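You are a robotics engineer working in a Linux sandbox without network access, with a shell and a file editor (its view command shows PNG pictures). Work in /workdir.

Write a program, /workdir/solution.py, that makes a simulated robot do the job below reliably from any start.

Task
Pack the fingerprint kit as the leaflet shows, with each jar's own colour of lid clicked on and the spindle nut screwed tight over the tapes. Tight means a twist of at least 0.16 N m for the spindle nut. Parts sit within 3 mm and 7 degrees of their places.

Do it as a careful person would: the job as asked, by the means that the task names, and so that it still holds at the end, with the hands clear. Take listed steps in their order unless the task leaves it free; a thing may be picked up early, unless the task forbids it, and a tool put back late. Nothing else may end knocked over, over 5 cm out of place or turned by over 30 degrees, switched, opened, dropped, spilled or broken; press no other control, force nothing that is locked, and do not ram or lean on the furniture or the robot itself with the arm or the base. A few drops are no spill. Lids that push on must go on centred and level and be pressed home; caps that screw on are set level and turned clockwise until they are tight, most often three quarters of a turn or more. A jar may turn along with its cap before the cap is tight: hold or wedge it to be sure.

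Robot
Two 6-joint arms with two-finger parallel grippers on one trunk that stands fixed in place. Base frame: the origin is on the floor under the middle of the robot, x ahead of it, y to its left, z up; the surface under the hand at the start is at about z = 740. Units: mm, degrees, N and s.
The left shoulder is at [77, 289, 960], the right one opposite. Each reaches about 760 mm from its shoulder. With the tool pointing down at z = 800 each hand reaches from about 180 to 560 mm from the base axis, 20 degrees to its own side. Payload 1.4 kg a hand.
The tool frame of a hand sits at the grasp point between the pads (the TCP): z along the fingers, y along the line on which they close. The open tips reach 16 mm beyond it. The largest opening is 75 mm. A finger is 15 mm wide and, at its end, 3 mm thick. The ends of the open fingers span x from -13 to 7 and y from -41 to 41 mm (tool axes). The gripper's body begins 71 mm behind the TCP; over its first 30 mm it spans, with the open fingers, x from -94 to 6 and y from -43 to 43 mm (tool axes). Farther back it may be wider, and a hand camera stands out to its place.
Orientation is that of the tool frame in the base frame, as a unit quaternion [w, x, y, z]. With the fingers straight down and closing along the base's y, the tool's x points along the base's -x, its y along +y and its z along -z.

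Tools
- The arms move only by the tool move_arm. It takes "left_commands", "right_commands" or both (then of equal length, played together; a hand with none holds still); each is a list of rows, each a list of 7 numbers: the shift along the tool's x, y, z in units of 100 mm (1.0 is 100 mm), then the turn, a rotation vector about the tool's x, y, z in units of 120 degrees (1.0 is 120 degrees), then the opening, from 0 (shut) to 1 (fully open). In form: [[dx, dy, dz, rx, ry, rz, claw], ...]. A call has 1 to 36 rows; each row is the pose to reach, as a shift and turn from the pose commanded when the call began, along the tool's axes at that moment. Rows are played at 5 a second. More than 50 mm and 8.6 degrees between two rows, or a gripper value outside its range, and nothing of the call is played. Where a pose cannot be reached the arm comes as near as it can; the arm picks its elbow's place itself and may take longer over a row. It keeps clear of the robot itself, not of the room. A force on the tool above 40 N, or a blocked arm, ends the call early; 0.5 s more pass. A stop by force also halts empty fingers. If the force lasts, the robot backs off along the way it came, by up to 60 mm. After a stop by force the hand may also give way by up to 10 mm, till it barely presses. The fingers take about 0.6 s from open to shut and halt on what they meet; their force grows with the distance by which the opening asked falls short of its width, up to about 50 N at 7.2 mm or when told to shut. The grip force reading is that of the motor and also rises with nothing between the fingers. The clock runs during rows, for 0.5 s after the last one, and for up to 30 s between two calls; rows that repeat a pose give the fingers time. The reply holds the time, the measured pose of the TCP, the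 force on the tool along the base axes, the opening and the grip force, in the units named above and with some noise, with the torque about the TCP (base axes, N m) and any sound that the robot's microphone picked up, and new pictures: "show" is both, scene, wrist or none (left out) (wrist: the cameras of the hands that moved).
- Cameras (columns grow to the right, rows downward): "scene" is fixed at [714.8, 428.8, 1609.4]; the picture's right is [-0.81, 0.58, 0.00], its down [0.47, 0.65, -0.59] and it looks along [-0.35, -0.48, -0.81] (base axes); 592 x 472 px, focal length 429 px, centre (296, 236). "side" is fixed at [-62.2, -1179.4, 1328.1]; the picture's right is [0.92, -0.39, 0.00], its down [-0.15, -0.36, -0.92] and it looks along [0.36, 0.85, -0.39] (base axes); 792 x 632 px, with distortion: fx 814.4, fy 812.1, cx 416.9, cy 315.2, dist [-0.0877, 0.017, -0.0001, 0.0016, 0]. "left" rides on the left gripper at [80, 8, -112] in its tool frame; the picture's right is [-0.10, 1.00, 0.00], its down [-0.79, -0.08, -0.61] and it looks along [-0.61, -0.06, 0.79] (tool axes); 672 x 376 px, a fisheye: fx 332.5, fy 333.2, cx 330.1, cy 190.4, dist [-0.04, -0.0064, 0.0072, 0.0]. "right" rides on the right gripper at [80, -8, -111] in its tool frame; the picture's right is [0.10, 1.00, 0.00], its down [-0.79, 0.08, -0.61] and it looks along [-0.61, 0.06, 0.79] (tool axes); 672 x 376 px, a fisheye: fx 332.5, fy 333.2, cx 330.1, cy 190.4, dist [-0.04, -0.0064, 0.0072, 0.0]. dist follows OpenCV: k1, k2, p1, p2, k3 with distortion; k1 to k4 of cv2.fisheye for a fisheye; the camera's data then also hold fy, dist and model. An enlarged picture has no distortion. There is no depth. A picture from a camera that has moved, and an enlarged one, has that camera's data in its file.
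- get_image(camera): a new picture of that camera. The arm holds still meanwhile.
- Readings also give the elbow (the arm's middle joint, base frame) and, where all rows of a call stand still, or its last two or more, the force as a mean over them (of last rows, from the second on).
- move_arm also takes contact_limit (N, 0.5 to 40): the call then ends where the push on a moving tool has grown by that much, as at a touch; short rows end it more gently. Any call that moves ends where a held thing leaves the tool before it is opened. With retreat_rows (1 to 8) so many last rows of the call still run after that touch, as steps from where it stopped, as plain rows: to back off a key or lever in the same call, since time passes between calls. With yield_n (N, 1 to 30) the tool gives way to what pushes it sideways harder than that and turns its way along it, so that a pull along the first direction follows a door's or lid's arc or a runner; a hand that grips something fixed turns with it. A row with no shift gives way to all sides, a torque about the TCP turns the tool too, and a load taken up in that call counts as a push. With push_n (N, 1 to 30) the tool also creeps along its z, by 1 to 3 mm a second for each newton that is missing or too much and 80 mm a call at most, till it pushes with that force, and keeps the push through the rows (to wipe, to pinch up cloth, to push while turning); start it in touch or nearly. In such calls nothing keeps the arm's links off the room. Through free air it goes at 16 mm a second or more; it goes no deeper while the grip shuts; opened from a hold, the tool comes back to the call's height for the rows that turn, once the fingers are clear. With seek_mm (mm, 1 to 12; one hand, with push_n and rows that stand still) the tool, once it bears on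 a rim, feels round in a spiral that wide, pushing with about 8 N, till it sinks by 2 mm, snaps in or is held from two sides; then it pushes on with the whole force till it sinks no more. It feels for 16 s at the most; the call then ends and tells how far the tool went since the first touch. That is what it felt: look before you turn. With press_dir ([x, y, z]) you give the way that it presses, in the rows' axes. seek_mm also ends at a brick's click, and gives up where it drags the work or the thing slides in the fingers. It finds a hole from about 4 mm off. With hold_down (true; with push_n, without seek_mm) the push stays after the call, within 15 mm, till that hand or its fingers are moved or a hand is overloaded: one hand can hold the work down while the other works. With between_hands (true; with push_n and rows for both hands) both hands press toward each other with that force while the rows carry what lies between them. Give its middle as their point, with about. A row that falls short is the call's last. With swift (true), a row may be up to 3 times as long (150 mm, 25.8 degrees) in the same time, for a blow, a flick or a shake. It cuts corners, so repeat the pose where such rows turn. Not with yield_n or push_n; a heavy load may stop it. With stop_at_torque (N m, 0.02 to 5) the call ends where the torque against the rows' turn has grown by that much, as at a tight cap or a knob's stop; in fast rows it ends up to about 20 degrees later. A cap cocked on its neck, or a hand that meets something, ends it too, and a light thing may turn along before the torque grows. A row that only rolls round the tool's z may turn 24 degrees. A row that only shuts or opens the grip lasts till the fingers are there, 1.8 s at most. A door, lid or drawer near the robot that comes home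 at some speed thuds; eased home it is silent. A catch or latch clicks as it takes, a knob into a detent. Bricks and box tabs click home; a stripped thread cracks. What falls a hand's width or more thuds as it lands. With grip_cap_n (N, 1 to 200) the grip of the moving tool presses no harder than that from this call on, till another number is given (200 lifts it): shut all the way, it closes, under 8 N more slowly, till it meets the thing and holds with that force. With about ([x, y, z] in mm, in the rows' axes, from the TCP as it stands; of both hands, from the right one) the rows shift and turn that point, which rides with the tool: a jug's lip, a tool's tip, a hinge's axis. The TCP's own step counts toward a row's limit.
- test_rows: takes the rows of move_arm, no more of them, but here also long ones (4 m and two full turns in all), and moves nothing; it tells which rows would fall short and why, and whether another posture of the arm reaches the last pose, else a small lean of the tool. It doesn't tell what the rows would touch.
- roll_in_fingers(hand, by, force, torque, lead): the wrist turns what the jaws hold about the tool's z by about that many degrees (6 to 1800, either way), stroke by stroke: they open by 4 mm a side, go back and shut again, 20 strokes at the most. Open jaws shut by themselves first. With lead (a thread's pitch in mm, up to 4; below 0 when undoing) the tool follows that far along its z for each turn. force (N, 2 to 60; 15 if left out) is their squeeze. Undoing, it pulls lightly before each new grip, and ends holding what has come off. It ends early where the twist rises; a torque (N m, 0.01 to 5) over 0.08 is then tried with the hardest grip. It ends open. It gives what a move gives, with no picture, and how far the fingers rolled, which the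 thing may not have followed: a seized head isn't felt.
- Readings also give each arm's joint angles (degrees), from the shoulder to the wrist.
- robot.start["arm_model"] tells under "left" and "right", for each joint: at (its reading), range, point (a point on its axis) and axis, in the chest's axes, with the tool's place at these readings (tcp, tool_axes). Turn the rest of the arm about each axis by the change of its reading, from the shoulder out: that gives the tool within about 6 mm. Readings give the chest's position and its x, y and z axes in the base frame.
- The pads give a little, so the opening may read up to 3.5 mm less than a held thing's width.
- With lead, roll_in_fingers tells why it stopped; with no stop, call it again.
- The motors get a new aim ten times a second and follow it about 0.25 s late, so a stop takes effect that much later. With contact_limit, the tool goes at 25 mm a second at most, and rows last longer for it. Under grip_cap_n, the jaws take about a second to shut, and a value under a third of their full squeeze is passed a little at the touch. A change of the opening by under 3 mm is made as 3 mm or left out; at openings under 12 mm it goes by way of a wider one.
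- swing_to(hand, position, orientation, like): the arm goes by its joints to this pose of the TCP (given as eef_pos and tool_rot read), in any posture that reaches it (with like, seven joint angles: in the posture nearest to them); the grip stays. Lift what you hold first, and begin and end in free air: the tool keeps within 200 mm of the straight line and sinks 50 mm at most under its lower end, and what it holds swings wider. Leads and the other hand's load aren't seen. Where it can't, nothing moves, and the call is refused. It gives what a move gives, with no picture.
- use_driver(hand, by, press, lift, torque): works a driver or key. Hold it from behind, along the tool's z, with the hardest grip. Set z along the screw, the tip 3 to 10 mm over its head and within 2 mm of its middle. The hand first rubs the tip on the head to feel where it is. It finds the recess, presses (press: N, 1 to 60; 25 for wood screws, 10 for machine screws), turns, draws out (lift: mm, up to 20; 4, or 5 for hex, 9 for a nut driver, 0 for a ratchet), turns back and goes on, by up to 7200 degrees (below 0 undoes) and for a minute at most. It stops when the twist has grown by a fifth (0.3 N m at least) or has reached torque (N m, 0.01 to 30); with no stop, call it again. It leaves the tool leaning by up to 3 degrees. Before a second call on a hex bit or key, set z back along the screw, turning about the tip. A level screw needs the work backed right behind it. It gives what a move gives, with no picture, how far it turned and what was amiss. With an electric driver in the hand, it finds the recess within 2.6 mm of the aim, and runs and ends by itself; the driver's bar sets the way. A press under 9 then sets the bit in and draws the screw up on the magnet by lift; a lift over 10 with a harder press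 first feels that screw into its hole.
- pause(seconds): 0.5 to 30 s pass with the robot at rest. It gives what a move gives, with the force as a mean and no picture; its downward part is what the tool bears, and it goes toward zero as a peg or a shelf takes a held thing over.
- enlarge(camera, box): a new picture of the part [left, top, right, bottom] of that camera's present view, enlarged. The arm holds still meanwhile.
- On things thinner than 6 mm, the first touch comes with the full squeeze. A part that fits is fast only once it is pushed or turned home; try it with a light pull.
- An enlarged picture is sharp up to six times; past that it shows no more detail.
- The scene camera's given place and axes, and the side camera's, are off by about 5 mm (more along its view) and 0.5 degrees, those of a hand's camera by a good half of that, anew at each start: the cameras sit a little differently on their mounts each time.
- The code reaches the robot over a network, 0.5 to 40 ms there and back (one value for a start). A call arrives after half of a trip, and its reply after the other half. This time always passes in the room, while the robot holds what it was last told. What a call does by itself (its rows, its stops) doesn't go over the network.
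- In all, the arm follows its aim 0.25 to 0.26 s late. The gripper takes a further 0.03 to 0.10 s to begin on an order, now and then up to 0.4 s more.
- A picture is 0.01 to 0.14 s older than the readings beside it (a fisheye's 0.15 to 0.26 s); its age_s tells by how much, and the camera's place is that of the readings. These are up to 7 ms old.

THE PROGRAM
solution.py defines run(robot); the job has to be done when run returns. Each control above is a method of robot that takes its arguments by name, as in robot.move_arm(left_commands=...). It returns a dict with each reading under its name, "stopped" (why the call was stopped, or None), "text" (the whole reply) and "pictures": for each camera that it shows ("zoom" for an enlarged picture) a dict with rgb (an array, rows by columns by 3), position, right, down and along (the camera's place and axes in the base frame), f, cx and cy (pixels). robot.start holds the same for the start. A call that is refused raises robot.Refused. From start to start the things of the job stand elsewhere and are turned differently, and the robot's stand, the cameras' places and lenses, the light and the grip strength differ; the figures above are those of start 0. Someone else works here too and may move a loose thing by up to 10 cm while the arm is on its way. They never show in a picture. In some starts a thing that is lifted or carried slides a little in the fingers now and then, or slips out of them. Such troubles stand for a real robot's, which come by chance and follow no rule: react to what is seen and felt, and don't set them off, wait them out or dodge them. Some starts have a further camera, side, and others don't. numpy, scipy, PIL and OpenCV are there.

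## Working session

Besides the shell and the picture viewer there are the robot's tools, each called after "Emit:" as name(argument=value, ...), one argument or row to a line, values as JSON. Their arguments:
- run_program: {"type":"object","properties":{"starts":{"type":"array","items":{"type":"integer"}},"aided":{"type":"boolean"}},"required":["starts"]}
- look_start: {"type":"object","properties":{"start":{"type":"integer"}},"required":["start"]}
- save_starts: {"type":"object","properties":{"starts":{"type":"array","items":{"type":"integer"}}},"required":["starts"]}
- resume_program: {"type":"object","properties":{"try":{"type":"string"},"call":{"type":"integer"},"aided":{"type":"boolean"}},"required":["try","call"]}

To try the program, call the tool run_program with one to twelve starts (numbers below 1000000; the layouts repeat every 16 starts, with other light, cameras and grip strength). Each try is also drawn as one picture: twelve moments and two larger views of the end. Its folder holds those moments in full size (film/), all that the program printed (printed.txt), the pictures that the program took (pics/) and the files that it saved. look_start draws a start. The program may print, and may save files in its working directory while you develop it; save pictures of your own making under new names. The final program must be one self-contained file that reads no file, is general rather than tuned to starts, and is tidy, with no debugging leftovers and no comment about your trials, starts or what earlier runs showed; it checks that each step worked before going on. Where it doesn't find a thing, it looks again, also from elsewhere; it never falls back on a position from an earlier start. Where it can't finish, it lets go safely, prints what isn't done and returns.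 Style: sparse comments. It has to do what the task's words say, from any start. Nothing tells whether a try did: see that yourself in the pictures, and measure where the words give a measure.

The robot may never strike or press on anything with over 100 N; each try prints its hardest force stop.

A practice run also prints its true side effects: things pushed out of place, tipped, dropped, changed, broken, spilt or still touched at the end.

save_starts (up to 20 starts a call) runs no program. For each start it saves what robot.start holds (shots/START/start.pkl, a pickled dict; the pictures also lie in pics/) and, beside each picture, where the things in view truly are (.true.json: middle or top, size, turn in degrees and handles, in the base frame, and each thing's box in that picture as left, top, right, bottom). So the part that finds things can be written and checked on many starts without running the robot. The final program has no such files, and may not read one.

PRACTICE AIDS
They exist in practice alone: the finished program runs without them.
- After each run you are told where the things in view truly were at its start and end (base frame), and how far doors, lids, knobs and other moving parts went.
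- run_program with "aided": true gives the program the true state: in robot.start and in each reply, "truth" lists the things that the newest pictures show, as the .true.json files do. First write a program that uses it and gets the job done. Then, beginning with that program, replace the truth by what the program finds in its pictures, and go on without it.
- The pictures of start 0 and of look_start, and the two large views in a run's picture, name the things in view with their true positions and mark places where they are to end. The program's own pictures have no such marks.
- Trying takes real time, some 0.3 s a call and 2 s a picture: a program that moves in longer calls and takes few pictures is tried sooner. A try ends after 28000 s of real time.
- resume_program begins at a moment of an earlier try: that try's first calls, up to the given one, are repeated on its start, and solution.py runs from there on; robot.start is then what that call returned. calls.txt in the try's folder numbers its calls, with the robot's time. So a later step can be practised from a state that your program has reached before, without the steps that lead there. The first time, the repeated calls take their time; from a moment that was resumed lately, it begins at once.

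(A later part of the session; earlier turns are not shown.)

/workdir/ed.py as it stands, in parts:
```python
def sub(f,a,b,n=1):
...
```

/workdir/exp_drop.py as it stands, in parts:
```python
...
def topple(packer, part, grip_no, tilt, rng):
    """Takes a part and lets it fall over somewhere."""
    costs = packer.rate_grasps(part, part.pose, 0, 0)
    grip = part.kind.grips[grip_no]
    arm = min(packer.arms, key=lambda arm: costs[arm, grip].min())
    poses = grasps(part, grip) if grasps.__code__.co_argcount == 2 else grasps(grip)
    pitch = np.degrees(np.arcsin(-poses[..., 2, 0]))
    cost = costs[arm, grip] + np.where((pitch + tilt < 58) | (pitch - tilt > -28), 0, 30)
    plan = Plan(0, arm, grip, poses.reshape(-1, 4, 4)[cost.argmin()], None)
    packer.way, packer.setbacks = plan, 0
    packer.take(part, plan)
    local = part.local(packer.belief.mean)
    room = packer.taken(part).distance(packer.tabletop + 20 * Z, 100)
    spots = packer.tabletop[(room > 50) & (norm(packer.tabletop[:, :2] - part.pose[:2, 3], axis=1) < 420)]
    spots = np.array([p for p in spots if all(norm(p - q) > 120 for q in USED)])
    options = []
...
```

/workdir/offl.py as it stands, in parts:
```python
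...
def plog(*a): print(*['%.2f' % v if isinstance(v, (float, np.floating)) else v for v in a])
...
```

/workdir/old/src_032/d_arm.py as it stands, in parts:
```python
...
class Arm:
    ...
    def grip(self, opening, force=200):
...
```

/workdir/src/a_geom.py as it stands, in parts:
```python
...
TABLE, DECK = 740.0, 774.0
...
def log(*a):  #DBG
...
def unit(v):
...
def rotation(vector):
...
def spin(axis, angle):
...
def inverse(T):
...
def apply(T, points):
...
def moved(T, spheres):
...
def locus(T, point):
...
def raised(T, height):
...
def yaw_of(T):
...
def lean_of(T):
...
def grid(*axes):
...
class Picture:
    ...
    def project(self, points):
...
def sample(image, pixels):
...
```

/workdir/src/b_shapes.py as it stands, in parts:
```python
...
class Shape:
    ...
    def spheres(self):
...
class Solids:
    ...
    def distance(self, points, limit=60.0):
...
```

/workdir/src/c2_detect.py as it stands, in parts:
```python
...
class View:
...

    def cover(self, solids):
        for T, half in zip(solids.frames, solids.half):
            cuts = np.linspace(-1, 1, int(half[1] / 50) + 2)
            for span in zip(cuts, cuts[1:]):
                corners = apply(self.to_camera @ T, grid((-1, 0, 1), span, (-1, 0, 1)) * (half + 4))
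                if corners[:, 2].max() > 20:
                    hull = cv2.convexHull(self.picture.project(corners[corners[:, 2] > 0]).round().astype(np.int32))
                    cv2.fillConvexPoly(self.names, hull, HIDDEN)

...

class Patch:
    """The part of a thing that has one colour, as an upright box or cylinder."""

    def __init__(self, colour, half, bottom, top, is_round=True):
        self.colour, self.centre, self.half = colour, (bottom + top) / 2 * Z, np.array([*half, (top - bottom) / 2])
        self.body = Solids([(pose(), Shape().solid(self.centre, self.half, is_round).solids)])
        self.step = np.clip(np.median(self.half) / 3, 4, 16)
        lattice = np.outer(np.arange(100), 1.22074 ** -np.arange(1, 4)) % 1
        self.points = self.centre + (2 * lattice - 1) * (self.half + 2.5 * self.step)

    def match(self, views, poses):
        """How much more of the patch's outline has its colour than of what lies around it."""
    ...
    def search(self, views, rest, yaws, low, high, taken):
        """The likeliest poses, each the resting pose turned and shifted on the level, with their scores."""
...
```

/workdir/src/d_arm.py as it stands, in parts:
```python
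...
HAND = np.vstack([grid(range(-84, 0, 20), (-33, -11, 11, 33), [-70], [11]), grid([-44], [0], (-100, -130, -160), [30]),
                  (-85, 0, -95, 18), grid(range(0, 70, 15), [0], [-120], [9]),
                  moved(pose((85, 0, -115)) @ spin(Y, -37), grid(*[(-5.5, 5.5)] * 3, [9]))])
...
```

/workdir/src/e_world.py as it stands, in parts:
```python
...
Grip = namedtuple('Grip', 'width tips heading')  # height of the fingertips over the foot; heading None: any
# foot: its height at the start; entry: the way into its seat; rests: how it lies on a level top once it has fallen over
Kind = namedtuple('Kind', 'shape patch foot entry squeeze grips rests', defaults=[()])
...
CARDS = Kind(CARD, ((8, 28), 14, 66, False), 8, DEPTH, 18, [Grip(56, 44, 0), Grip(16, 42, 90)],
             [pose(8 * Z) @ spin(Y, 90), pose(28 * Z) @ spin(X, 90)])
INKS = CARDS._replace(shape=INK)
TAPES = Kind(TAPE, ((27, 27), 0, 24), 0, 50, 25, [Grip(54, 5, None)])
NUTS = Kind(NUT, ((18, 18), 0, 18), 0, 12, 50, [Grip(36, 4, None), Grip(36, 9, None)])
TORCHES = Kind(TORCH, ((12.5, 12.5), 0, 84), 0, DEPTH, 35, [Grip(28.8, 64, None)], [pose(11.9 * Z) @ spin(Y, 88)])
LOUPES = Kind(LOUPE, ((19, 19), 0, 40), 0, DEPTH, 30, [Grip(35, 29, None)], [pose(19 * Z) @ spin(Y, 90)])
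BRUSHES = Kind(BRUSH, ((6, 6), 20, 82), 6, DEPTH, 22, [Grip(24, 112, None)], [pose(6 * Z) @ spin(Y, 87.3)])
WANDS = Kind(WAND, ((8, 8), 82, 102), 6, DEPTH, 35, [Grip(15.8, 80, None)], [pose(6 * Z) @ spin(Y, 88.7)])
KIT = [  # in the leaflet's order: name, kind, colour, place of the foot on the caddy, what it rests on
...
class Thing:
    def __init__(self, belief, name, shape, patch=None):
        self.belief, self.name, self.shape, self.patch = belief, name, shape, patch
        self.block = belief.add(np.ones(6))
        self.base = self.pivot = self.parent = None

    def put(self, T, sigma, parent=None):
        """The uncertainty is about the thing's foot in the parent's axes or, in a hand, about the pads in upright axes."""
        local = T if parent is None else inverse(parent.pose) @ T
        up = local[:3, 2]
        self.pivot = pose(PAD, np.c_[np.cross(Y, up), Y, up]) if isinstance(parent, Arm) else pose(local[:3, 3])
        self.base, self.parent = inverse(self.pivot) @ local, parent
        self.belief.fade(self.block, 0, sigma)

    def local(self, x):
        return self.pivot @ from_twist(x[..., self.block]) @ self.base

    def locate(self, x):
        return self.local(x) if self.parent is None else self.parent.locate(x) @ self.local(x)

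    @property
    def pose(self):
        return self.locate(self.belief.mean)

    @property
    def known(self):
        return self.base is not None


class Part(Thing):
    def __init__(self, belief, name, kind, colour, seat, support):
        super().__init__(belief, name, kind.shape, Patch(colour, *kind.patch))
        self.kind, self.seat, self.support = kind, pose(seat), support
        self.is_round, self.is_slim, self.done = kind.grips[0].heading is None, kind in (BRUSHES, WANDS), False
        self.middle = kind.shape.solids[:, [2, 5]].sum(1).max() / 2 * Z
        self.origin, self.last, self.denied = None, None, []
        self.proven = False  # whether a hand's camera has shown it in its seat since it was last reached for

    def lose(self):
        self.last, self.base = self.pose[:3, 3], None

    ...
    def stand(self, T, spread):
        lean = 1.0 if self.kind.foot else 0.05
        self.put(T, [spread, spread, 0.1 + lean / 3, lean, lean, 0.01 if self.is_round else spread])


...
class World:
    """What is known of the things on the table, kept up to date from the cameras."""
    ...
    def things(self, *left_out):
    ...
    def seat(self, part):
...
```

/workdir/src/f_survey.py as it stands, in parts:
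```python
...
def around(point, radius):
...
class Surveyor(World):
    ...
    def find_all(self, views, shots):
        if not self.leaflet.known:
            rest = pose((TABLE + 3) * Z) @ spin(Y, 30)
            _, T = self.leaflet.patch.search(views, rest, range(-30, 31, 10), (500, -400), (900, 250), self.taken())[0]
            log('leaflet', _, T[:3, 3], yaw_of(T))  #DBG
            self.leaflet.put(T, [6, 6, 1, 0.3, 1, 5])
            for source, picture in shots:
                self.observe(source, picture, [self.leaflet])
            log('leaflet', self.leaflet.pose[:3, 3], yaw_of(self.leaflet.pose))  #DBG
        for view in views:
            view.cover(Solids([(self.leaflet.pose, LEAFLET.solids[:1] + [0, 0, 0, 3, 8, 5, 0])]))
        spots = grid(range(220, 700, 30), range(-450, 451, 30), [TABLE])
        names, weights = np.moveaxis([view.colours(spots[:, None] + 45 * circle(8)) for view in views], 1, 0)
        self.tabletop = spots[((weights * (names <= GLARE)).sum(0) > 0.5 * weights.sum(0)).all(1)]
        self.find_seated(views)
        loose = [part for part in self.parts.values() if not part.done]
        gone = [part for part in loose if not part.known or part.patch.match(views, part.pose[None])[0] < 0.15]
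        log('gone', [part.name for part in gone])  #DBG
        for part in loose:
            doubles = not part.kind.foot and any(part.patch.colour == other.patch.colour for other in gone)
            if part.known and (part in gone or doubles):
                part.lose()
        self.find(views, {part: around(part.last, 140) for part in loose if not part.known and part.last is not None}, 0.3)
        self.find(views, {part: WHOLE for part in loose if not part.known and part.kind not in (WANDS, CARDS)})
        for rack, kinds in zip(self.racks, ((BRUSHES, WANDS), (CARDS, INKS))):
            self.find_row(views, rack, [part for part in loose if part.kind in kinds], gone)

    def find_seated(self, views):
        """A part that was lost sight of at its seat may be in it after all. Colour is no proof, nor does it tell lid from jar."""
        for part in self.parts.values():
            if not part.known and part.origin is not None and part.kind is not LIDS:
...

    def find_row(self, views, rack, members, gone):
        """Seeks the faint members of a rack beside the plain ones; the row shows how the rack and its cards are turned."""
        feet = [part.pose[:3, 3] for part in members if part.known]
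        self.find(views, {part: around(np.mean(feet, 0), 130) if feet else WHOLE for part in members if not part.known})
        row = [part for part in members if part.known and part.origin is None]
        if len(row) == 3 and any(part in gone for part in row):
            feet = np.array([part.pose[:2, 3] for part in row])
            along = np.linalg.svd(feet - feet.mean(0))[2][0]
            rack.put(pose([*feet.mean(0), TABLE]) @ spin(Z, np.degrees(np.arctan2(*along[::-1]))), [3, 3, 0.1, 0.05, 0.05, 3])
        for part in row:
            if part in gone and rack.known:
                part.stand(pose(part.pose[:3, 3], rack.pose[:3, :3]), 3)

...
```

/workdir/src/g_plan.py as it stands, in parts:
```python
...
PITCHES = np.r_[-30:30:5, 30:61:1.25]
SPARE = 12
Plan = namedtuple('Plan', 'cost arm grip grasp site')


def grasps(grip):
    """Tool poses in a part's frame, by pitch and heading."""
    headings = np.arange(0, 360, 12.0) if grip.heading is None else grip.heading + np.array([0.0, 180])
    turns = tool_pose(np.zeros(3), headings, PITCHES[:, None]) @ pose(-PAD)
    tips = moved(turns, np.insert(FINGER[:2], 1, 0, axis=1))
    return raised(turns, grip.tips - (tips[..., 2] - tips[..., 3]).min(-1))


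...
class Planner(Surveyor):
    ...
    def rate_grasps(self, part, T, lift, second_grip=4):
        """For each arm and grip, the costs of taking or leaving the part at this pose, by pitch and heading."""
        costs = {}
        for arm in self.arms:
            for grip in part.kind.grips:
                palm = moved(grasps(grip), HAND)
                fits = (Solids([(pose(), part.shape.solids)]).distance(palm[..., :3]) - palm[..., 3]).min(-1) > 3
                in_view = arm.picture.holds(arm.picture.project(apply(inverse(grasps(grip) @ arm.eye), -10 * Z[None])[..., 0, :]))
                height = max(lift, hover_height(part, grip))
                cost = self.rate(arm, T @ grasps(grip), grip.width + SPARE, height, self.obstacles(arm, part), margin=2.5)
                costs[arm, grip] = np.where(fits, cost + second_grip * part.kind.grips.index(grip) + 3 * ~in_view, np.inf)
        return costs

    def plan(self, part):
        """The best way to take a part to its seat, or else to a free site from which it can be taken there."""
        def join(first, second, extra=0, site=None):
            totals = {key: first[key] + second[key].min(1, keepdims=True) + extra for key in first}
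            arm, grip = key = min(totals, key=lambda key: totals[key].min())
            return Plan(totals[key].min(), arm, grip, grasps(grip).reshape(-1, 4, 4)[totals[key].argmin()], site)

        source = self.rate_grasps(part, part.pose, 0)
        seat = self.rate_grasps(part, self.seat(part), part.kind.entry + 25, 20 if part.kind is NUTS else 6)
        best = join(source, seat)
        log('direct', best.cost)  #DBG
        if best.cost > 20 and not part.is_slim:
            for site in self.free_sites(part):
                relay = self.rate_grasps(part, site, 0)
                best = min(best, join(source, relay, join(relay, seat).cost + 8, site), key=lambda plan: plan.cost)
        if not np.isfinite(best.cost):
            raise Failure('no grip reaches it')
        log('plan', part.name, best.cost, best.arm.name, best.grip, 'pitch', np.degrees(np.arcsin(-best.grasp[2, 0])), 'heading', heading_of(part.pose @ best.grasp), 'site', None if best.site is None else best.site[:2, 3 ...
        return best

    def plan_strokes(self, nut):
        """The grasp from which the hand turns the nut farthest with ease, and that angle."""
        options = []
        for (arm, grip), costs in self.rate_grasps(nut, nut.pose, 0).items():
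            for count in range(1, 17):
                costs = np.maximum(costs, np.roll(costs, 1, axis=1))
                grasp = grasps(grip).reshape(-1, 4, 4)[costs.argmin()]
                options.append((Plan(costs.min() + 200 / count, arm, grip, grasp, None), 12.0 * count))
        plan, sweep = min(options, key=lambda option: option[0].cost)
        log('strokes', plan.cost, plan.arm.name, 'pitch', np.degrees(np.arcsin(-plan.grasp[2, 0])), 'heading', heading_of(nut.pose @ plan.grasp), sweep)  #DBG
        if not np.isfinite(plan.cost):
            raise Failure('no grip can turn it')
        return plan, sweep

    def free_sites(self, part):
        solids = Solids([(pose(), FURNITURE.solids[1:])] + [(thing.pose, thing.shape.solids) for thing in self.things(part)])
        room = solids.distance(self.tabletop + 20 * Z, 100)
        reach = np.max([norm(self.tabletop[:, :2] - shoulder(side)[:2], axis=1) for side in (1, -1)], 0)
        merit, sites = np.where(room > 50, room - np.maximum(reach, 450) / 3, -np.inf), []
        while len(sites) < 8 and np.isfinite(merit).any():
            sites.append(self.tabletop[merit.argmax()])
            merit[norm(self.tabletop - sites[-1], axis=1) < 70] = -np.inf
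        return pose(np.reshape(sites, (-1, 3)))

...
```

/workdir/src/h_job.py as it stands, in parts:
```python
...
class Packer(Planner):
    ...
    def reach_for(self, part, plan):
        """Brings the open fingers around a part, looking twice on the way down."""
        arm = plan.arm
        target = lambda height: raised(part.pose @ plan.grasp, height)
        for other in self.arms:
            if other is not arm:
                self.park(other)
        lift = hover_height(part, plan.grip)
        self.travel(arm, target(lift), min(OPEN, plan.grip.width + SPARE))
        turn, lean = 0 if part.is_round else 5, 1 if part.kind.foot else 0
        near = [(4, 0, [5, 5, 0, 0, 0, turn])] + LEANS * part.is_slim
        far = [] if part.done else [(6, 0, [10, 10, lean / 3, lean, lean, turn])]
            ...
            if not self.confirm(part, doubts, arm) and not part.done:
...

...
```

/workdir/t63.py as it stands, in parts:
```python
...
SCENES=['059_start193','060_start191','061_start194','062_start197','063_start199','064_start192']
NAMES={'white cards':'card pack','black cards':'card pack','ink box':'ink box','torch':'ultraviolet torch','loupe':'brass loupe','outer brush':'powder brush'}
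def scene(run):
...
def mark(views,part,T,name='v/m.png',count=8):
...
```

View /workdir/v/m.png

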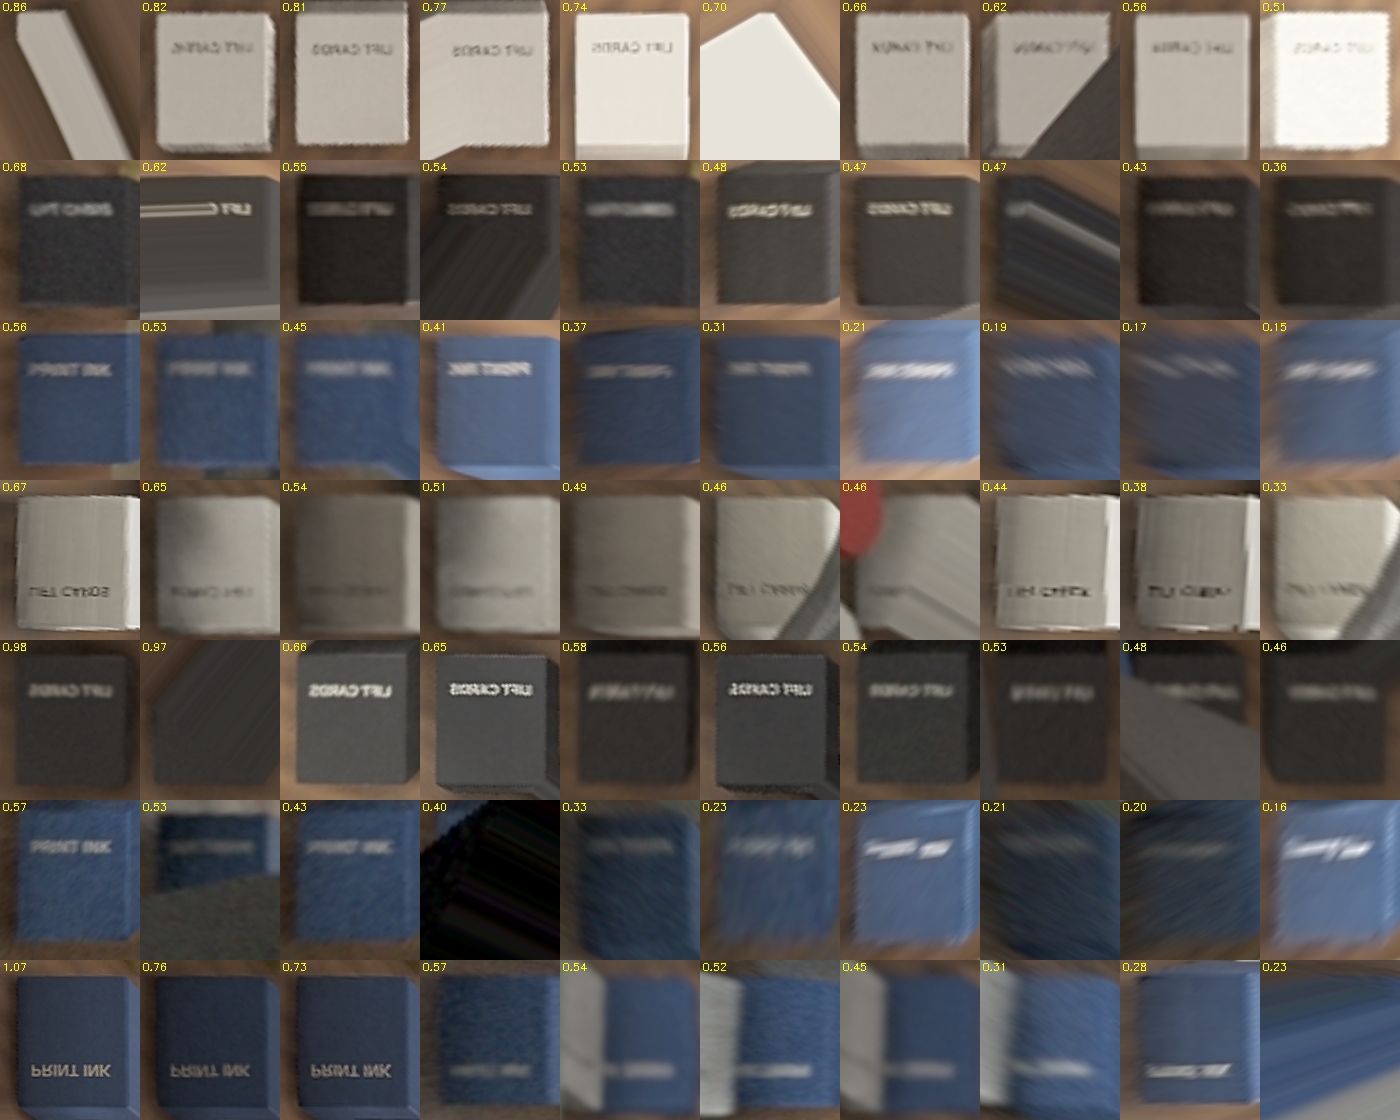

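```bash
cd /workdir && python3 - <<'EOF'
from ed import sub
# ---- world
sub('e_world.py', "rests: how it lies on a level top once it has fallen over", "rests: its middle's height and its turn once fallen over")
sub('e_world.py', ",\n             [pose(8 * Z) @ spin(Y, 90), pose(28 * Z) @ spin(X, 90)])", ", [(8, 90 * Y), (28, 90 * X)])")
sub('e_world.py', "[pose(11.9 * Z) @ spin(Y, 88)]", "[(13.4, 88 * Y)]")
sub('e_world.py', "[pose(19 * Z) @ spin(Y, 90)]", "[(19, 90 * Y)]")
sub('e_world.py', "[pose(6 * Z) @ spin(Y, 87.3)]", "[(9.2, 87.3 * Y)]")
sub('e_world.py', "[pose(6 * Z) @ spin(Y, 88.7)]", "[(7.2, 88.7 * Y)]")
sub('e_world.py', "        self.origin, self.last, self.denied = None, None, []\n",
    "        self.rests = [pose(height * Z, rotation(turn)) @ pose(-self.middle) for height, turn in kind.rests]\n"
    "        self.origin, self.last, self.denied = None, None, []\n")
sub('e_world.py', """    def lose(self):
""", """    @property
    def lies(self):
        return lean_of(self.pose) > 45

    def lose(self):
""")
sub('e_world.py', "0.01 if self.is_round else spread])", "0.01 if self.is_round and lean_of(T) < 45 else spread])")
# ---- detect
sub('c2_detect.py', """    def cover(self, solids):
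""", """    name = 'view'  #DBG
    def camera(self, x, picture):
        return inverse(self.to_camera)

    def cover(self, solids):
""")
sub('c2_detect.py', """

class Patch:
""", """
    def lettering(self, T):
        \"\"\"How plainly a line of print shows near the top of a card pack at this pose.\"\"\"
        eye = locus(inverse(T), self.eye)
        points = apply(T, grid([8 * np.sign(eye[0])], range(-18, 19, 3), (41, 49, 57)))
        shades = np.log(sample(self.picture.linear, self.picture.project(apply(self.to_camera, points))).sum(1) + 0.03)
        ridge = np.median(shades.reshape(-1, 3) @ [-0.5, 1, -0.5])
        return min(abs(ridge), 0.2) * self.colours(points)[1].min() * abs(unit(eye)[0])


class Patch:
""")
# ---- survey
sub('f_survey.py', """part.kind in kinds], gone)
""", """part.kind in kinds], gone)
        for part in gone:
            if part.rests and part.last is not None:
                self.find_fallen(views, part)
""")
sub('f_survey.py', """    def find_row(self""", """    def find_fallen(self, views, part):
        \"\"\"A part that isn't where it was may have fallen over. Colour gives likely places, and edges tell how it lies.\"\"\"
        upright, taken = part.pose if part.known else None, self.taken(part)
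        options = [(0.65, None) if upright is None else (self.trace(views, part, upright)[0] + 0.08, None)]
        for rest in [pose(), *part.rests]:
            for level in (TABLE, TABLE + 20, DECK):
                for _, T in part.patch.search(views, raised(rest, level), range(0, 180, 15), *around(part.last, 250), taken)[:2]:
                    centre = locus(T, part.patch.centre)
                    turned = pose(centre) @ spin(Z, np.arange(0, 360, 30)) @ pose(-centre) @ T
                    colours = part.patch.match(views, turned)
                    if level == TABLE or taken.distance(np.array([*centre[:2], level - 2])) < 0:
                        options += [self.trace(views, part, T) for T in turned[colours > max(0.22, 0.7 * colours.max())]]
        score, T = max(options, key=lambda option: option[0])
        log('fallen', part.name, options[0][0], score, *([] if T is None else [locus(T, part.middle), T[2, :3], T[:2, 2]]))  #DBG
        self.options = options  #DBG
        if T is not None and not part.is_round:
            flipped = T @ pose(2 * part.middle) @ spin(X, 180)
            log('lettering', [sum(view.lettering(T) for view in views) for T in (T, flipped)])  #DBG
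            T = max(T, flipped, key=lambda T: sum(view.lettering(T) for view in views))
        part.base = None
        if T is not None or upright is not None:
            part.stand(upright if T is None else T, 3)

    def trace(self, views, part, T):
        \"\"\"Shifts and turns a pose on the level to fit the nearest views; returns how well it then fits, and the pose.\"\"\"
        middle, shares = locus(T, part.middle), []
        nearest = sorted(views, key=lambda view: view.colours(middle[None])[1][0] * view.picture.focal[0] / norm(view.eye - middle))
        self.quiet = True  #DBG
        for view, spread in zip(nearest[-3:] + nearest[-7:], [7] * 3 + [2] * 7):
            part.stand(T, spread)
            fit, _ = self.fit(view, view.picture, part, [])
            shares += [fit.score / max(fit.length, 1) + 0.4] * (spread == 2 and fit.size >= 20)
            if fit.share > 0.5:
                seen = inverse(view.to_camera) @ fit.pose
                T = spin(Z, yaw_of(seen @ inverse(T))) @ T
                T = pose((locus(seen, part.middle) - locus(T, part.middle)) * [1, 1, 0]) @ T
        self.quiet = False  #DBG
        denials = sum(norm(T[:3, 3] - spot) < 12 for spot in part.denied)
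        return np.mean(shares or 0) + part.patch.match(views, T[None])[0] / 2 - 0.1 * denials, T

    def find_row(self""")
# ---- plan
sub('g_plan.py', "SPARE = 12\n", "STEEP = np.r_[PITCHES, 62.5:71:2.5, 80:101:10, -100:-79:10]\nSPARE = 12\n")
sub('g_plan.py', "def grasps(grip):", "def grasps(part, grip):")
sub('g_plan.py', "headings, PITCHES[:, None])", "headings, (STEEP if part.lies else PITCHES)[:, None])")
sub('g_plan.py', "                palm = moved(grasps(grip), HAND)\n", "                poses = grasps(part, grip)\n                palm = moved(poses, HAND)\n")
sub('g_plan.py', "inverse(grasps(grip) @ arm.eye)", "inverse(poses @ arm.eye)")
sub('g_plan.py', "T @ grasps(grip), grip.width", "T @ poses, grip.width")
sub('g_plan.py', "arm, grip, grasps(grip).reshape", "arm, grip, grasps(part, grip).reshape")
sub('g_plan.py', "grasp = grasps(grip).reshape", "grasp = grasps(nut, grip).reshape")
sub('g_plan.py', """        seat = self.rate_grasps(part, self.seat(part), part.kind.entry + 25, 20 if part.kind is NUTS else 6)
        best = join(source, seat)
""", """        goals = [(self.rate_grasps(part, self.seat(part), part.kind.entry + 25, 20 if part.kind is NUTS else 6), 0, None)]
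        best = join(source, *goals[0])
""")
sub('g_plan.py', """        if best.cost > 20 and not part.is_slim:
            for site in self.free_sites(part):
                relay = self.rate_grasps(part, site, 0)
                best = min(best, join(source, relay, join(relay, seat).cost + 8, site), key=lambda plan: plan.cost)
""", """        for sites in self.stages(part):
            if best.cost > 20:
                relays = [(self.rate_grasps(part, site, 0), site) for site in sites]
                goals += [(relay, min(join(relay, *goal).cost for goal in goals) + 8, site) for relay, site in relays]
                best = min((join(source, *goal) for goal in goals), key=lambda plan: plan.cost)
""")
sub('g_plan.py', "def join(first, second, extra=0, site=None):", "def join(first, second, extra, site):")
sub('g_plan.py', """    def plan_strokes(self, nut):""", """    def stages(self, part):
        \"\"\"Where a part may be set down on its way: upright and, before that, lying as it does but turned.\"\"\"
        sites = self.free_sites(part)
        if not part.is_slim:
            yield sites
        if part.lies:
            rest = max(part.rests, key=lambda T: abs(T[2, :3] @ part.pose[2, :3]))
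            yield (sites[:4, None] @ spin(Z, np.arange(0, 360, 30)) @ rest).reshape(-1, 4, 4)

    def plan_strokes(self, nut):""")
sub('g_plan.py', "np.where(room > 50, room", "np.where(room > max(50, part.middle[2] + 6), room")
# ---- job
sub('h_job.py', "0 if part.is_round else 5, 1 if", "0 if part.is_round and not part.lies else 5, 1 if")
EOF
cat > t66.py <<'EOF'
from t63 import *
import multiprocessing as mp, io, contextlib
def one(run):
    out=io.StringIO();rows=[]
    with contextlib.redirect_stdout(out):
        w,views,truth=scene(run)
        World.save=lambda *a:0
        f_survey.log=lambda *a: plog('  ',*a) if a[0] in('fallen','lettering','gone') else 0
        print(run);t=time.time()
        lost=[p for p in w.parts.values() if not p.known]
        w.find_all(views,[])
        print('  time',time.time()-t)
        for part in lost:
            tr=[(t['centre'],t['tilt'],t['yaw']) for t in truth if t['name']==NAMES[part.name] and norm(np.array(t['centre'][:2])-part.last[:2])<100]
            r=None
            if part.known:
                rows.append(mark(views,part,part.pose,count=4));t=time.time()
                try: pl=w.plan(part);r=(round(pl.cost),pl.arm.name[0],pl.grip.width,round(np.degrees(np.arctan2(-pl.grasp[2,0],-pl.grasp[2,2]))),None if pl.site is None else 'lying' if lean_of(pl.site)>45 else 'upright',round(time.time()-t))
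                except Failure as e: r=e
            print('  ',part.name,part.known and locus(part.pose,part.middle).round(),tr,r)
    return out.getvalue(),rows
if __name__=='__main__':
    os.environ['OMP_NUM_THREADS']='1'
    with mp.Pool(2) as p: R=p.map(one,SCENES,1)
    rows=sum([r for _,r in R],[]);print(''.join(s for s,_ in R))
    if len(rows)%2: rows.append(0*rows[0])
    im=np.vstack([np.hstack(rows[i:i+2]) for i in range(0,len(rows),2)]);cv2.imwrite('v/m.png',cv2.resize(im,None,fx=0.6,fy=0.6,interpolation=cv2.INTER_AREA))
EOF
time OMP_NUM_THREADS=1 OPENBLAS_NUM_THREADS=1 python3 t66.py
```

```text
059_start193
   gone ['black cards', 'ink box', 'torch', 'loupe', 'outer brush']
   fallen black cards 1.40 1.40
   fallen ink box 1.29 1.29
   fallen torch 0.48 0.94 [ 366.64 -225.22  753.4 ] [-1.    0.    0.03] [-0.9  -0.44]
   fallen loupe 0.70 0.90 [ 410.17 -320.56  759.  ] [-1.  0.  0.] [-0.97  0.25]
   fallen outer brush 0.65 1.05 [603.08 211.13 749.2 ] [-1.    0.    0.05] [-0.98  0.18]
  time 64.92719912528992
   black cards [ 631. -291.  781.] [([634.0, -242.0, 781.0], 0, -86.0), ([637.0, -290.0, 781.0], 0, -87.0)] (20, 'r', 16, 30, None, 0)
   ink box [ 629. -197.  781.] [([633.0, -195.0, 786.0], 11, -87.0)] (21, 'r', 16, 31, None, 1)
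   torch [ 367. -225.  753.] [([369.0, -222.0, 754.0], 88, 113.0)] (29, 'r', 28.8, -100, 'lying', 27)
   loupe [ 410. -321.  759.] [([413.0, -320.0, 759.0], 90, 75.0)] (26, 'r', 35, -100, 'lying', 27)
   outer brush [603. 211. 749.] [([606.0, 212.0, 749.0], 87, -45.0)] (34, 'l', 24, -80, 'lying', 20)
060_start191
   gone ['white cards', 'black cards', 'ink box', 'torch', 'loupe', 'outer brush']
   fallen white cards 0.59 1.06 [ 405.37 -263.5   748.  ] [-1.  0.  0.] [-1.   -0.02]
   lettering [np.float64(0.9511226070503251), np.float64(0.09922669780101519)]
   fallen black cards 0.65 1.12 [ 260.97 -436.4   748.  ] [-1.  0.  0.] [-0.58  0.82]
   lettering [np.float64(0.16283886369284936), np.float64(0.9918332129162815)]
   fallen ink box 0.83 1.24 [ 410.43 -301.27  768.  ] [0. 1. 0.] [-1.   -0.06]
   lettering [np.float64(0.8551664233644731), np.float64(0.022147390478319456)]
   fallen torch 0.47 1.06 [ 341.59 -424.01  753.4 ] [-1.    0.    0.03] [-0.55  0.83]
   fallen loupe 1.08 1.08
   fallen outer brush 0.65 0.92 [546.09 449.67 749.2 ] [-1.    0.    0.05] [-0.93 -0.36]
  time 73.38135862350464
   white cards [ 405. -264.  748.] [([405.0, -261.0, 748.0], 90, 1.0)] no grip reaches it
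   black cards [ 261. -436.  748.] [([260.0, -433.0, 748.0], 90, -55.0)] (25, 'r', 56, 59, None, 4)
   ink box [ 410. -301.  768.] [([410.0, -299.0, 768.0], 90, -87.0)] no grip reaches it
   torch [ 342. -424.  753.] [([341.0, -421.0, 754.0], 88, -145.0)] (55, 'r', 28.8, -80, 'lying', 24)
   loupe [ 506. -293.  762.] [([506.0, -291.0, 762.0], 0, -111.0)] (3, 'r', 35, -5, None, 2)
   outer brush [546. 450. 749.] [([546.0, 452.0, 749.0], 87, -66.0)] (33, 'l', 24, -80, 'lying', 20)
061_start194
   gone ['white cards', 'black cards', 'ink box', 'torch', 'loupe', 'outer brush']
   fallen white cards 0.65 1.05 [ 376.06 -434.89  748.  ] [-1.  0.  0.] [ 0.92 -0.38]
   lettering [np.float64(0.792985128582311), np.float64(0.21863411554898413)]
   fallen black cards 0.56 0.79 [ 403.77 -381.19  748.  ] [-1.  0.  0.] [ 0.96 -0.29]
   lettering [np.float64(0.6272040539321853), np.float64(0.1720077302629748)]
   fallen ink box 0.55 0.83 [ 351.66 -350.26  748.  ] [-1.  0.  0.] [-0.66  0.75]
   lettering [np.float64(0.040585427779420896), np.float64(0.3125378990234846)]
   fallen torch 0.65 0.65
   fallen loupe 0.69 0.69
   fallen outer brush 0.65 1.05 [432.59 307.06 749.2 ] [-1.    0.    0.05] [0.15 0.99]
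  time 73.48904228210449
   white cards [ 376. -435.  748.] [([378.0, -437.0, 748.0], 90, -66.0), ([396.0, -380.0, 748.0], 90, -44.0)] no grip reaches it
   black cards [ 404. -381.  748.] [([378.0, -437.0, 748.0], 90, -66.0), ([396.0, -380.0, 748.0], 90, -44.0)] no grip reaches it
   ink box [ 352. -350.  748.] [([353.0, -344.0, 759.0], 90, -47.0)] no grip reaches it
   torch False [] None
   loupe [ 365. -408.  762.] [([365.0, -409.0, 775.0], 90, -82.0)] (5, 'r', 35, -10, None, 2)
   outer brush [433. 307. 749.] [([436.0, 307.0, 749.0], 87, -10.0)] (17, 'l', 24, 59, None, 1)
062_start197
   gone ['white cards', 'black cards', 'ink box', 'torch', 'loupe', 'outer brush']
   fallen white cards 0.61 1.39 [ 314.43 -290.8   748.  ] [-1.  0.  0.] [0.39 0.92]
   lettering [np.float64(0.9355806319793892), np.float64(0.015110634826289479)]
   fallen black cards 1.02 1.34 [ 347.7  -179.33  768.  ] [0. 1. 0.] [-0.98 -0.21]
   lettering [np.float64(0.08873709296239914), np.float64(0.5541981019437093)]
   fallen ink box 1.04 1.35 [ 344.89 -417.97  768.  ] [0. 1. 0.] [1.  0.1]
   lettering [np.float64(0.486941506116947), np.float64(0.02251004491609599)]
   fallen torch 0.54 1.03 [331.97 126.97 753.4 ] [-1.    0.    0.03] [-0.98  0.19]
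   fallen loupe 0.70 0.91 [ 625.35 -269.17  759.  ] [-1.  0.  0.] [-0.89  0.45]
   fallen outer brush 0.65 1.07 [310.21 338.78 749.2 ] [-1.    0.    0.05] [-0.08  1.  ]
  time 72.2261130809784
   white cards [ 314. -291.  748.] [([314.0, -293.0, 748.0], 90, 67.0)] (57, 'r', 56, -100, 'lying', 5)
   black cards [ 348. -179.  768.] [([346.0, -182.0, 768.0], 90, -78.0)] (43, 'r', 16, 63, None, 5)
   ink box [ 345. -418.  768.] [([345.0, -421.0, 768.0], 90, -84.0)] (45, 'r', 16, 63, 'lying', 5)
   torch [332. 127. 753.] [([330.0, 124.0, 754.0], 88, -103.0)] (20, 'r', 28.8, 70, None, 1)
   loupe [ 625. -269.  759.] [([624.0, -271.0, 759.0], 90, -116.0)] (31, 'r', 35, -80, 'lying', 27)
   outer brush [310. 339. 749.] [([307.0, 335.0, 749.0], 87, 4.0)] (18, 'l', 24, 56, None, 1)
063_start199
   gone ['white cards', 'black cards', 'ink box', 'torch', 'loupe', 'outer brush']
   fallen white cards 0.71 1.30 [ 331.18 -447.24  748.  ] [-1.  0.  0.] [-0.28 -0.96]
   lettering [np.float64(0.8838386026478948), np.float64(0.024011236400275776)]
   fallen black cards 0.58 1.32 [ 566.55 -210.1   748.  ] [-1.  0.  0.] [-0.99 -0.14]
   lettering [np.float64(0.5414417818669788), np.float64(0.060377818021295764)]
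   fallen ink box 0.85 1.30 [ 254.92 -172.82  768.  ] [0. 1. 0.] [0.72 0.7 ]
   lettering [np.float64(0.336864217155031), np.float64(0.03598124421322199)]
   fallen torch 0.51 0.98 [ 256.79 -415.6   753.4 ] [-1.    0.    0.03] [0.97 0.23]
   fallen loupe 0.71 0.96 [ 563.46 -415.43  759.  ] [-1.  0.  0.] [-0.95  0.31]
   fallen outer brush 0.65 1.08 [513.79 -84.19 749.2 ] [-1.    0.    0.05] [-0.79  0.61]
  time 92.9047622680664
   white cards [ 331. -447.  748.] [([331.0, -448.0, 748.0], 90, -108.0)] (58, 'r', 56, 55, 'upright', 5)
   black cards [ 567. -210.  748.] [([566.0, -210.0, 748.0], 90, -172.0)] no grip reaches it
   ink box [ 255. -173.  768.] [([255.0, -173.0, 768.0], 90, -46.0)] (45, 'l', 16, 90, 'lying', 5)
   torch [ 257. -416.  753.] [([255.0, -415.0, 754.0], 88, 102.0)] (33, 'r', 28.8, 68, None, 27)
   loupe [ 563. -415.  759.] [([562.0, -416.0, 759.0], 90, 71.0)] (31, 'r', 35, -80, 'lying', 26)
   outer brush [514. -84. 749.] [([513.0, -84.0, 749.0], 87, -127.0)] (44, 'r', 24, -90, 'lying', 19)
064_start192
   gone ['white cards', 'black cards', 'torch', 'loupe', 'outer brush']
   fallen white cards 1.04 1.25 [ 418.39 -183.48  768.  ] [0. 1. 0.] [-0.95 -0.33]
   lettering [np.float64(0.7070232749423331), np.float64(0.04674136649615077)]
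   fallen black cards 0.53 1.22 [ 479.33 -445.12  748.  ] [-1.  0.  0.] [-0.95  0.32]
   lettering [np.float64(0.7256706714284731), np.float64(0.047606960422277106)]
   fallen torch 0.42 0.92 [ 215.67 -239.54  753.4 ] [-1.    0.    0.03] [ 1.   -0.03]
   fallen loupe 0.67 0.93 [ 512.97 -286.46  759.  ] [-1.  0.  0.] [-0.71  0.71]
   fallen outer brush 0.65 0.90 [221.55 354.73 749.2 ] [-1.    0.    0.05] [ 0.48 -0.88]
  time 65.48499274253845
   white cards [ 418. -183.  768.] [([418.0, -184.0, 768.0], 90, -70.0)] (50, 'r', 16, -80, 'lying', 5)
   black cards [ 479. -445.  748.] [([479.0, -445.0, 748.0], 90, 162.0)] no grip reaches it
   torch [ 216. -240.  753.] [([215.0, -241.0, 754.0], 88, -92.0)] (17, 'r', 28.8, 53, None, 2)
   loupe [ 513. -286.  759.] [([512.0, -285.0, 759.0], 90, 48.0)] (28, 'r', 35, -80, 'lying', 25)
   outer brush [222. 355. 749.] [([217.0, 353.0, 749.0], 87, -150.0)] (18, 'l', 24, 56, None, 2)

real	6m45.981s
user	12m37.372s
sys	0m3.380s
```

```bash
cd /workdir; cat > t67.py <<'EOF'
from t63 import *
for run,name,c,d,rest in [('063_start199','black cards',(566.5,-210),(-0.99,-0.14),0),('064_start192','black cards',(479.3,-445),(-0.95,0.32),0),('060_start191','ink box',(410.4,-301),(-1,-0.06),1),('062_start197','white cards',(314,-291),(0.39,0.92),0)]:
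    w,views,truth=scene(run);part=w.parts[name]
    spots = grid(range(220, 700, 30), range(-450, 451, 30), [TABLE])
    R=part.rests[rest];T=pose([*c,TABLE])@spin(Z,np.degrees(np.arctan2(d[1],d[0])-np.arctan2(R[1,2],R[0,2])))@R
    part.stand(T,2)
    print(run,name,'near:',[(t.name,round(float((Solids([(t.pose,t.shape.solids)]).distance(apply(T,part.shape.spheres[:,:3]))).min()))) for t in w.things(part) if (Solids([(t.pose,t.shape.solids)]).distance(apply(T,part.shape.spheres[:,:3]))).min()<50])
    def show(tag,costs):
        for (arm,grip),cst in costs.items():
            m=cst.min(1)
            if np.isfinite(m).any(): print('  ',tag,arm.name,grip.width,{round(p):round(v) for p,v in zip(STEEP,m) if np.isfinite(v) and abs(p)>=50 and p%2.5==0})
    show('src',w.rate_grasps(part,T,0));show('seat',w.rate_grasps(part,w.seat(part),47,6))
    for s in w.free_sites(part)[:3]: show('up %s'%s[:2,3],w.rate_grasps(part,s,0))
EOF
python3 t67.py
```

```text
063_start199 black cards near: []
   src right 56 {-80: 12}
   seat left 56 {50: 9, 52: 10, 55: 10, 58: 11, 60: 11, 62: 12, 65: 13, 68: 13, 70: 17}
   seat left 16 {50: 15, 52: 15, 55: 16, 58: 17, 60: 22, 62: 29, 65: 37}
   seat right 56 {50: 24}
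   seat right 16 {50: 14, 52: 15, 55: 15, 58: 16, 60: 21, 62: 28, 65: 36}
   up [250. 150.] left 56 {}
   up [250. 150.] left 16 {50: 14, 52: 15, 55: 16, 58: 17, 60: 17, 62: 18, 65: 23, 68: 33}
   up [250. 150.] right 56 {}
   up [250. 150.] right 16 {50: 11, 52: 12, 55: 12, 58: 13, 60: 14, 62: 14, 65: 17, 68: 26}
   up [310. 210.] left 56 {}
   up [310. 210.] left 16 {50: 14, 52: 15, 55: 15, 58: 16, 60: 17, 62: 18, 65: 27}
   up [310. 210.] right 16 {}
   up [250. 270.] left 56 {}
   up [250. 270.] left 16 {}
   up [250. 270.] right 16 {50: 12, 52: 12, 55: 12, 58: 13, 60: 13, 62: 14, 65: 16, 68: 25}
064_start192 black cards near: [('card rack', 21)]
   src right 56 {-100: 10, -90: 9, -80: 12}
   seat left 56 {50: 23}
   seat left 16 {50: 15, 52: 15, 55: 16, 58: 17, 60: 22, 62: 29, 65: 37}
   seat right 56 {50: 21}
   seat right 16 {50: 16, 52: 17, 55: 17, 58: 18, 60: 19, 62: 20, 65: 21, 68: 23, 70: 32}
   up [250. 150.] left 56 {}
   up [250. 150.] left 16 {50: 15, 52: 15, 55: 16, 58: 17, 60: 18, 62: 19, 65: 23, 68: 33}
   up [250. 150.] right 56 {}
   up [250. 150.] right 16 {50: 12, 52: 14, 55: 23}
   up [310. 210.] left 56 {}
   up [310. 210.] left 16 {50: 14, 52: 15, 55: 15, 58: 16, 60: 17, 62: 19, 65: 28}
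   up [310. 210.] right 16 {50: 12, 52: 12, 55: 16, 58: 21, 60: 23, 62: 24, 65: 24, 68: 26}
   up [250. 270.] left 56 {}
   up [250. 270.] left 16 {}
   up [250. 270.] right 16 {50: 14, 52: 15, 55: 17, 58: 19, 60: 24, 62: 32, 65: 40}
060_start191 ink box near: [('card rack', 48)]
   src right 16 {-100: 6, -90: 6, -80: 7}
   seat left 56 {50: 21}
   seat right 56 {50: 10, 52: 11, 55: 11, 58: 12, 60: 13, 62: 14, 65: 18, 68: 46}
   seat right 16 {}
   up [220. -60.] left 56 {}
   up [220. -60.] right 56 {}
   up [280. 210.] left 56 {}
   up [280. 210.] left 16 {50: 14, 52: 15, 55: 16, 58: 18, 60: 25}
   up [280. 210.] right 16 {50: 12, 52: 12, 55: 17, 58: 22, 60: 25, 62: 25, 65: 26, 68: 26}
   up [220. 150.] left 56 {}
   up [220. 150.] right 56 {}
062_start197 white cards near: [('upper tape', 44)]
   src right 56 {55: 22, 58: 13, 60: 10, 62: 10, 65: 9, 68: 9, 70: 9, 80: 9, 90: 9, 100: 12, -100: 10, -90: 10, -80: 23}
   seat left 56 {68: 20, 70: 24}
   seat left 16 {50: 14, 52: 14, 55: 14, 58: 15, 60: 15, 62: 16, 65: 16, 68: 17, 70: 21}
   seat right 16 {52: 16, 55: 16, 58: 16, 60: 17, 62: 17, 65: 18, 68: 19, 70: 22}
   up [280.  90.] left 56 {}
   up [280.  90.] left 16 {50: 14, 52: 14, 55: 15, 58: 15, 60: 16, 62: 17, 65: 21, 68: 30}
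   up [280.  90.] right 56 {}
   up [280.  90.] right 16 {50: 12, 52: 12, 55: 13, 58: 13, 60: 14, 62: 14, 65: 17, 68: 26}
   up [370.  90.] left 56 {50: 8, 52: 9, 55: 9, 58: 10, 60: 10, 62: 11, 65: 13, 68: 21, 70: 32}
   up [370.  90.] left 16 {50: 14, 52: 14, 55: 15, 58: 16, 60: 17, 62: 17, 65: 22, 68: 31}
   up [370.  90.] right 56 {50: 9, 52: 10, 55: 10, 58: 11, 60: 12, 62: 12, 65: 15, 68: 23, 70: 34}
   up [370.  90.] right 16 {50: 12, 52: 13, 55: 14, 58: 20, 60: 30}
   up [ 280. -150.] left 56 {}
   up [ 280. -150.] left 16 {50: 11, 52: 12, 55: 12, 58: 13, 60: 13, 62: 14, 65: 17, 68: 26}
   up [ 280. -150.] right 56 {}
   up [ 280. -150.] right 16 {50: 14, 52: 15, 55: 16, 58: 17, 60: 17, 62: 18, 65: 23, 68: 34}
```

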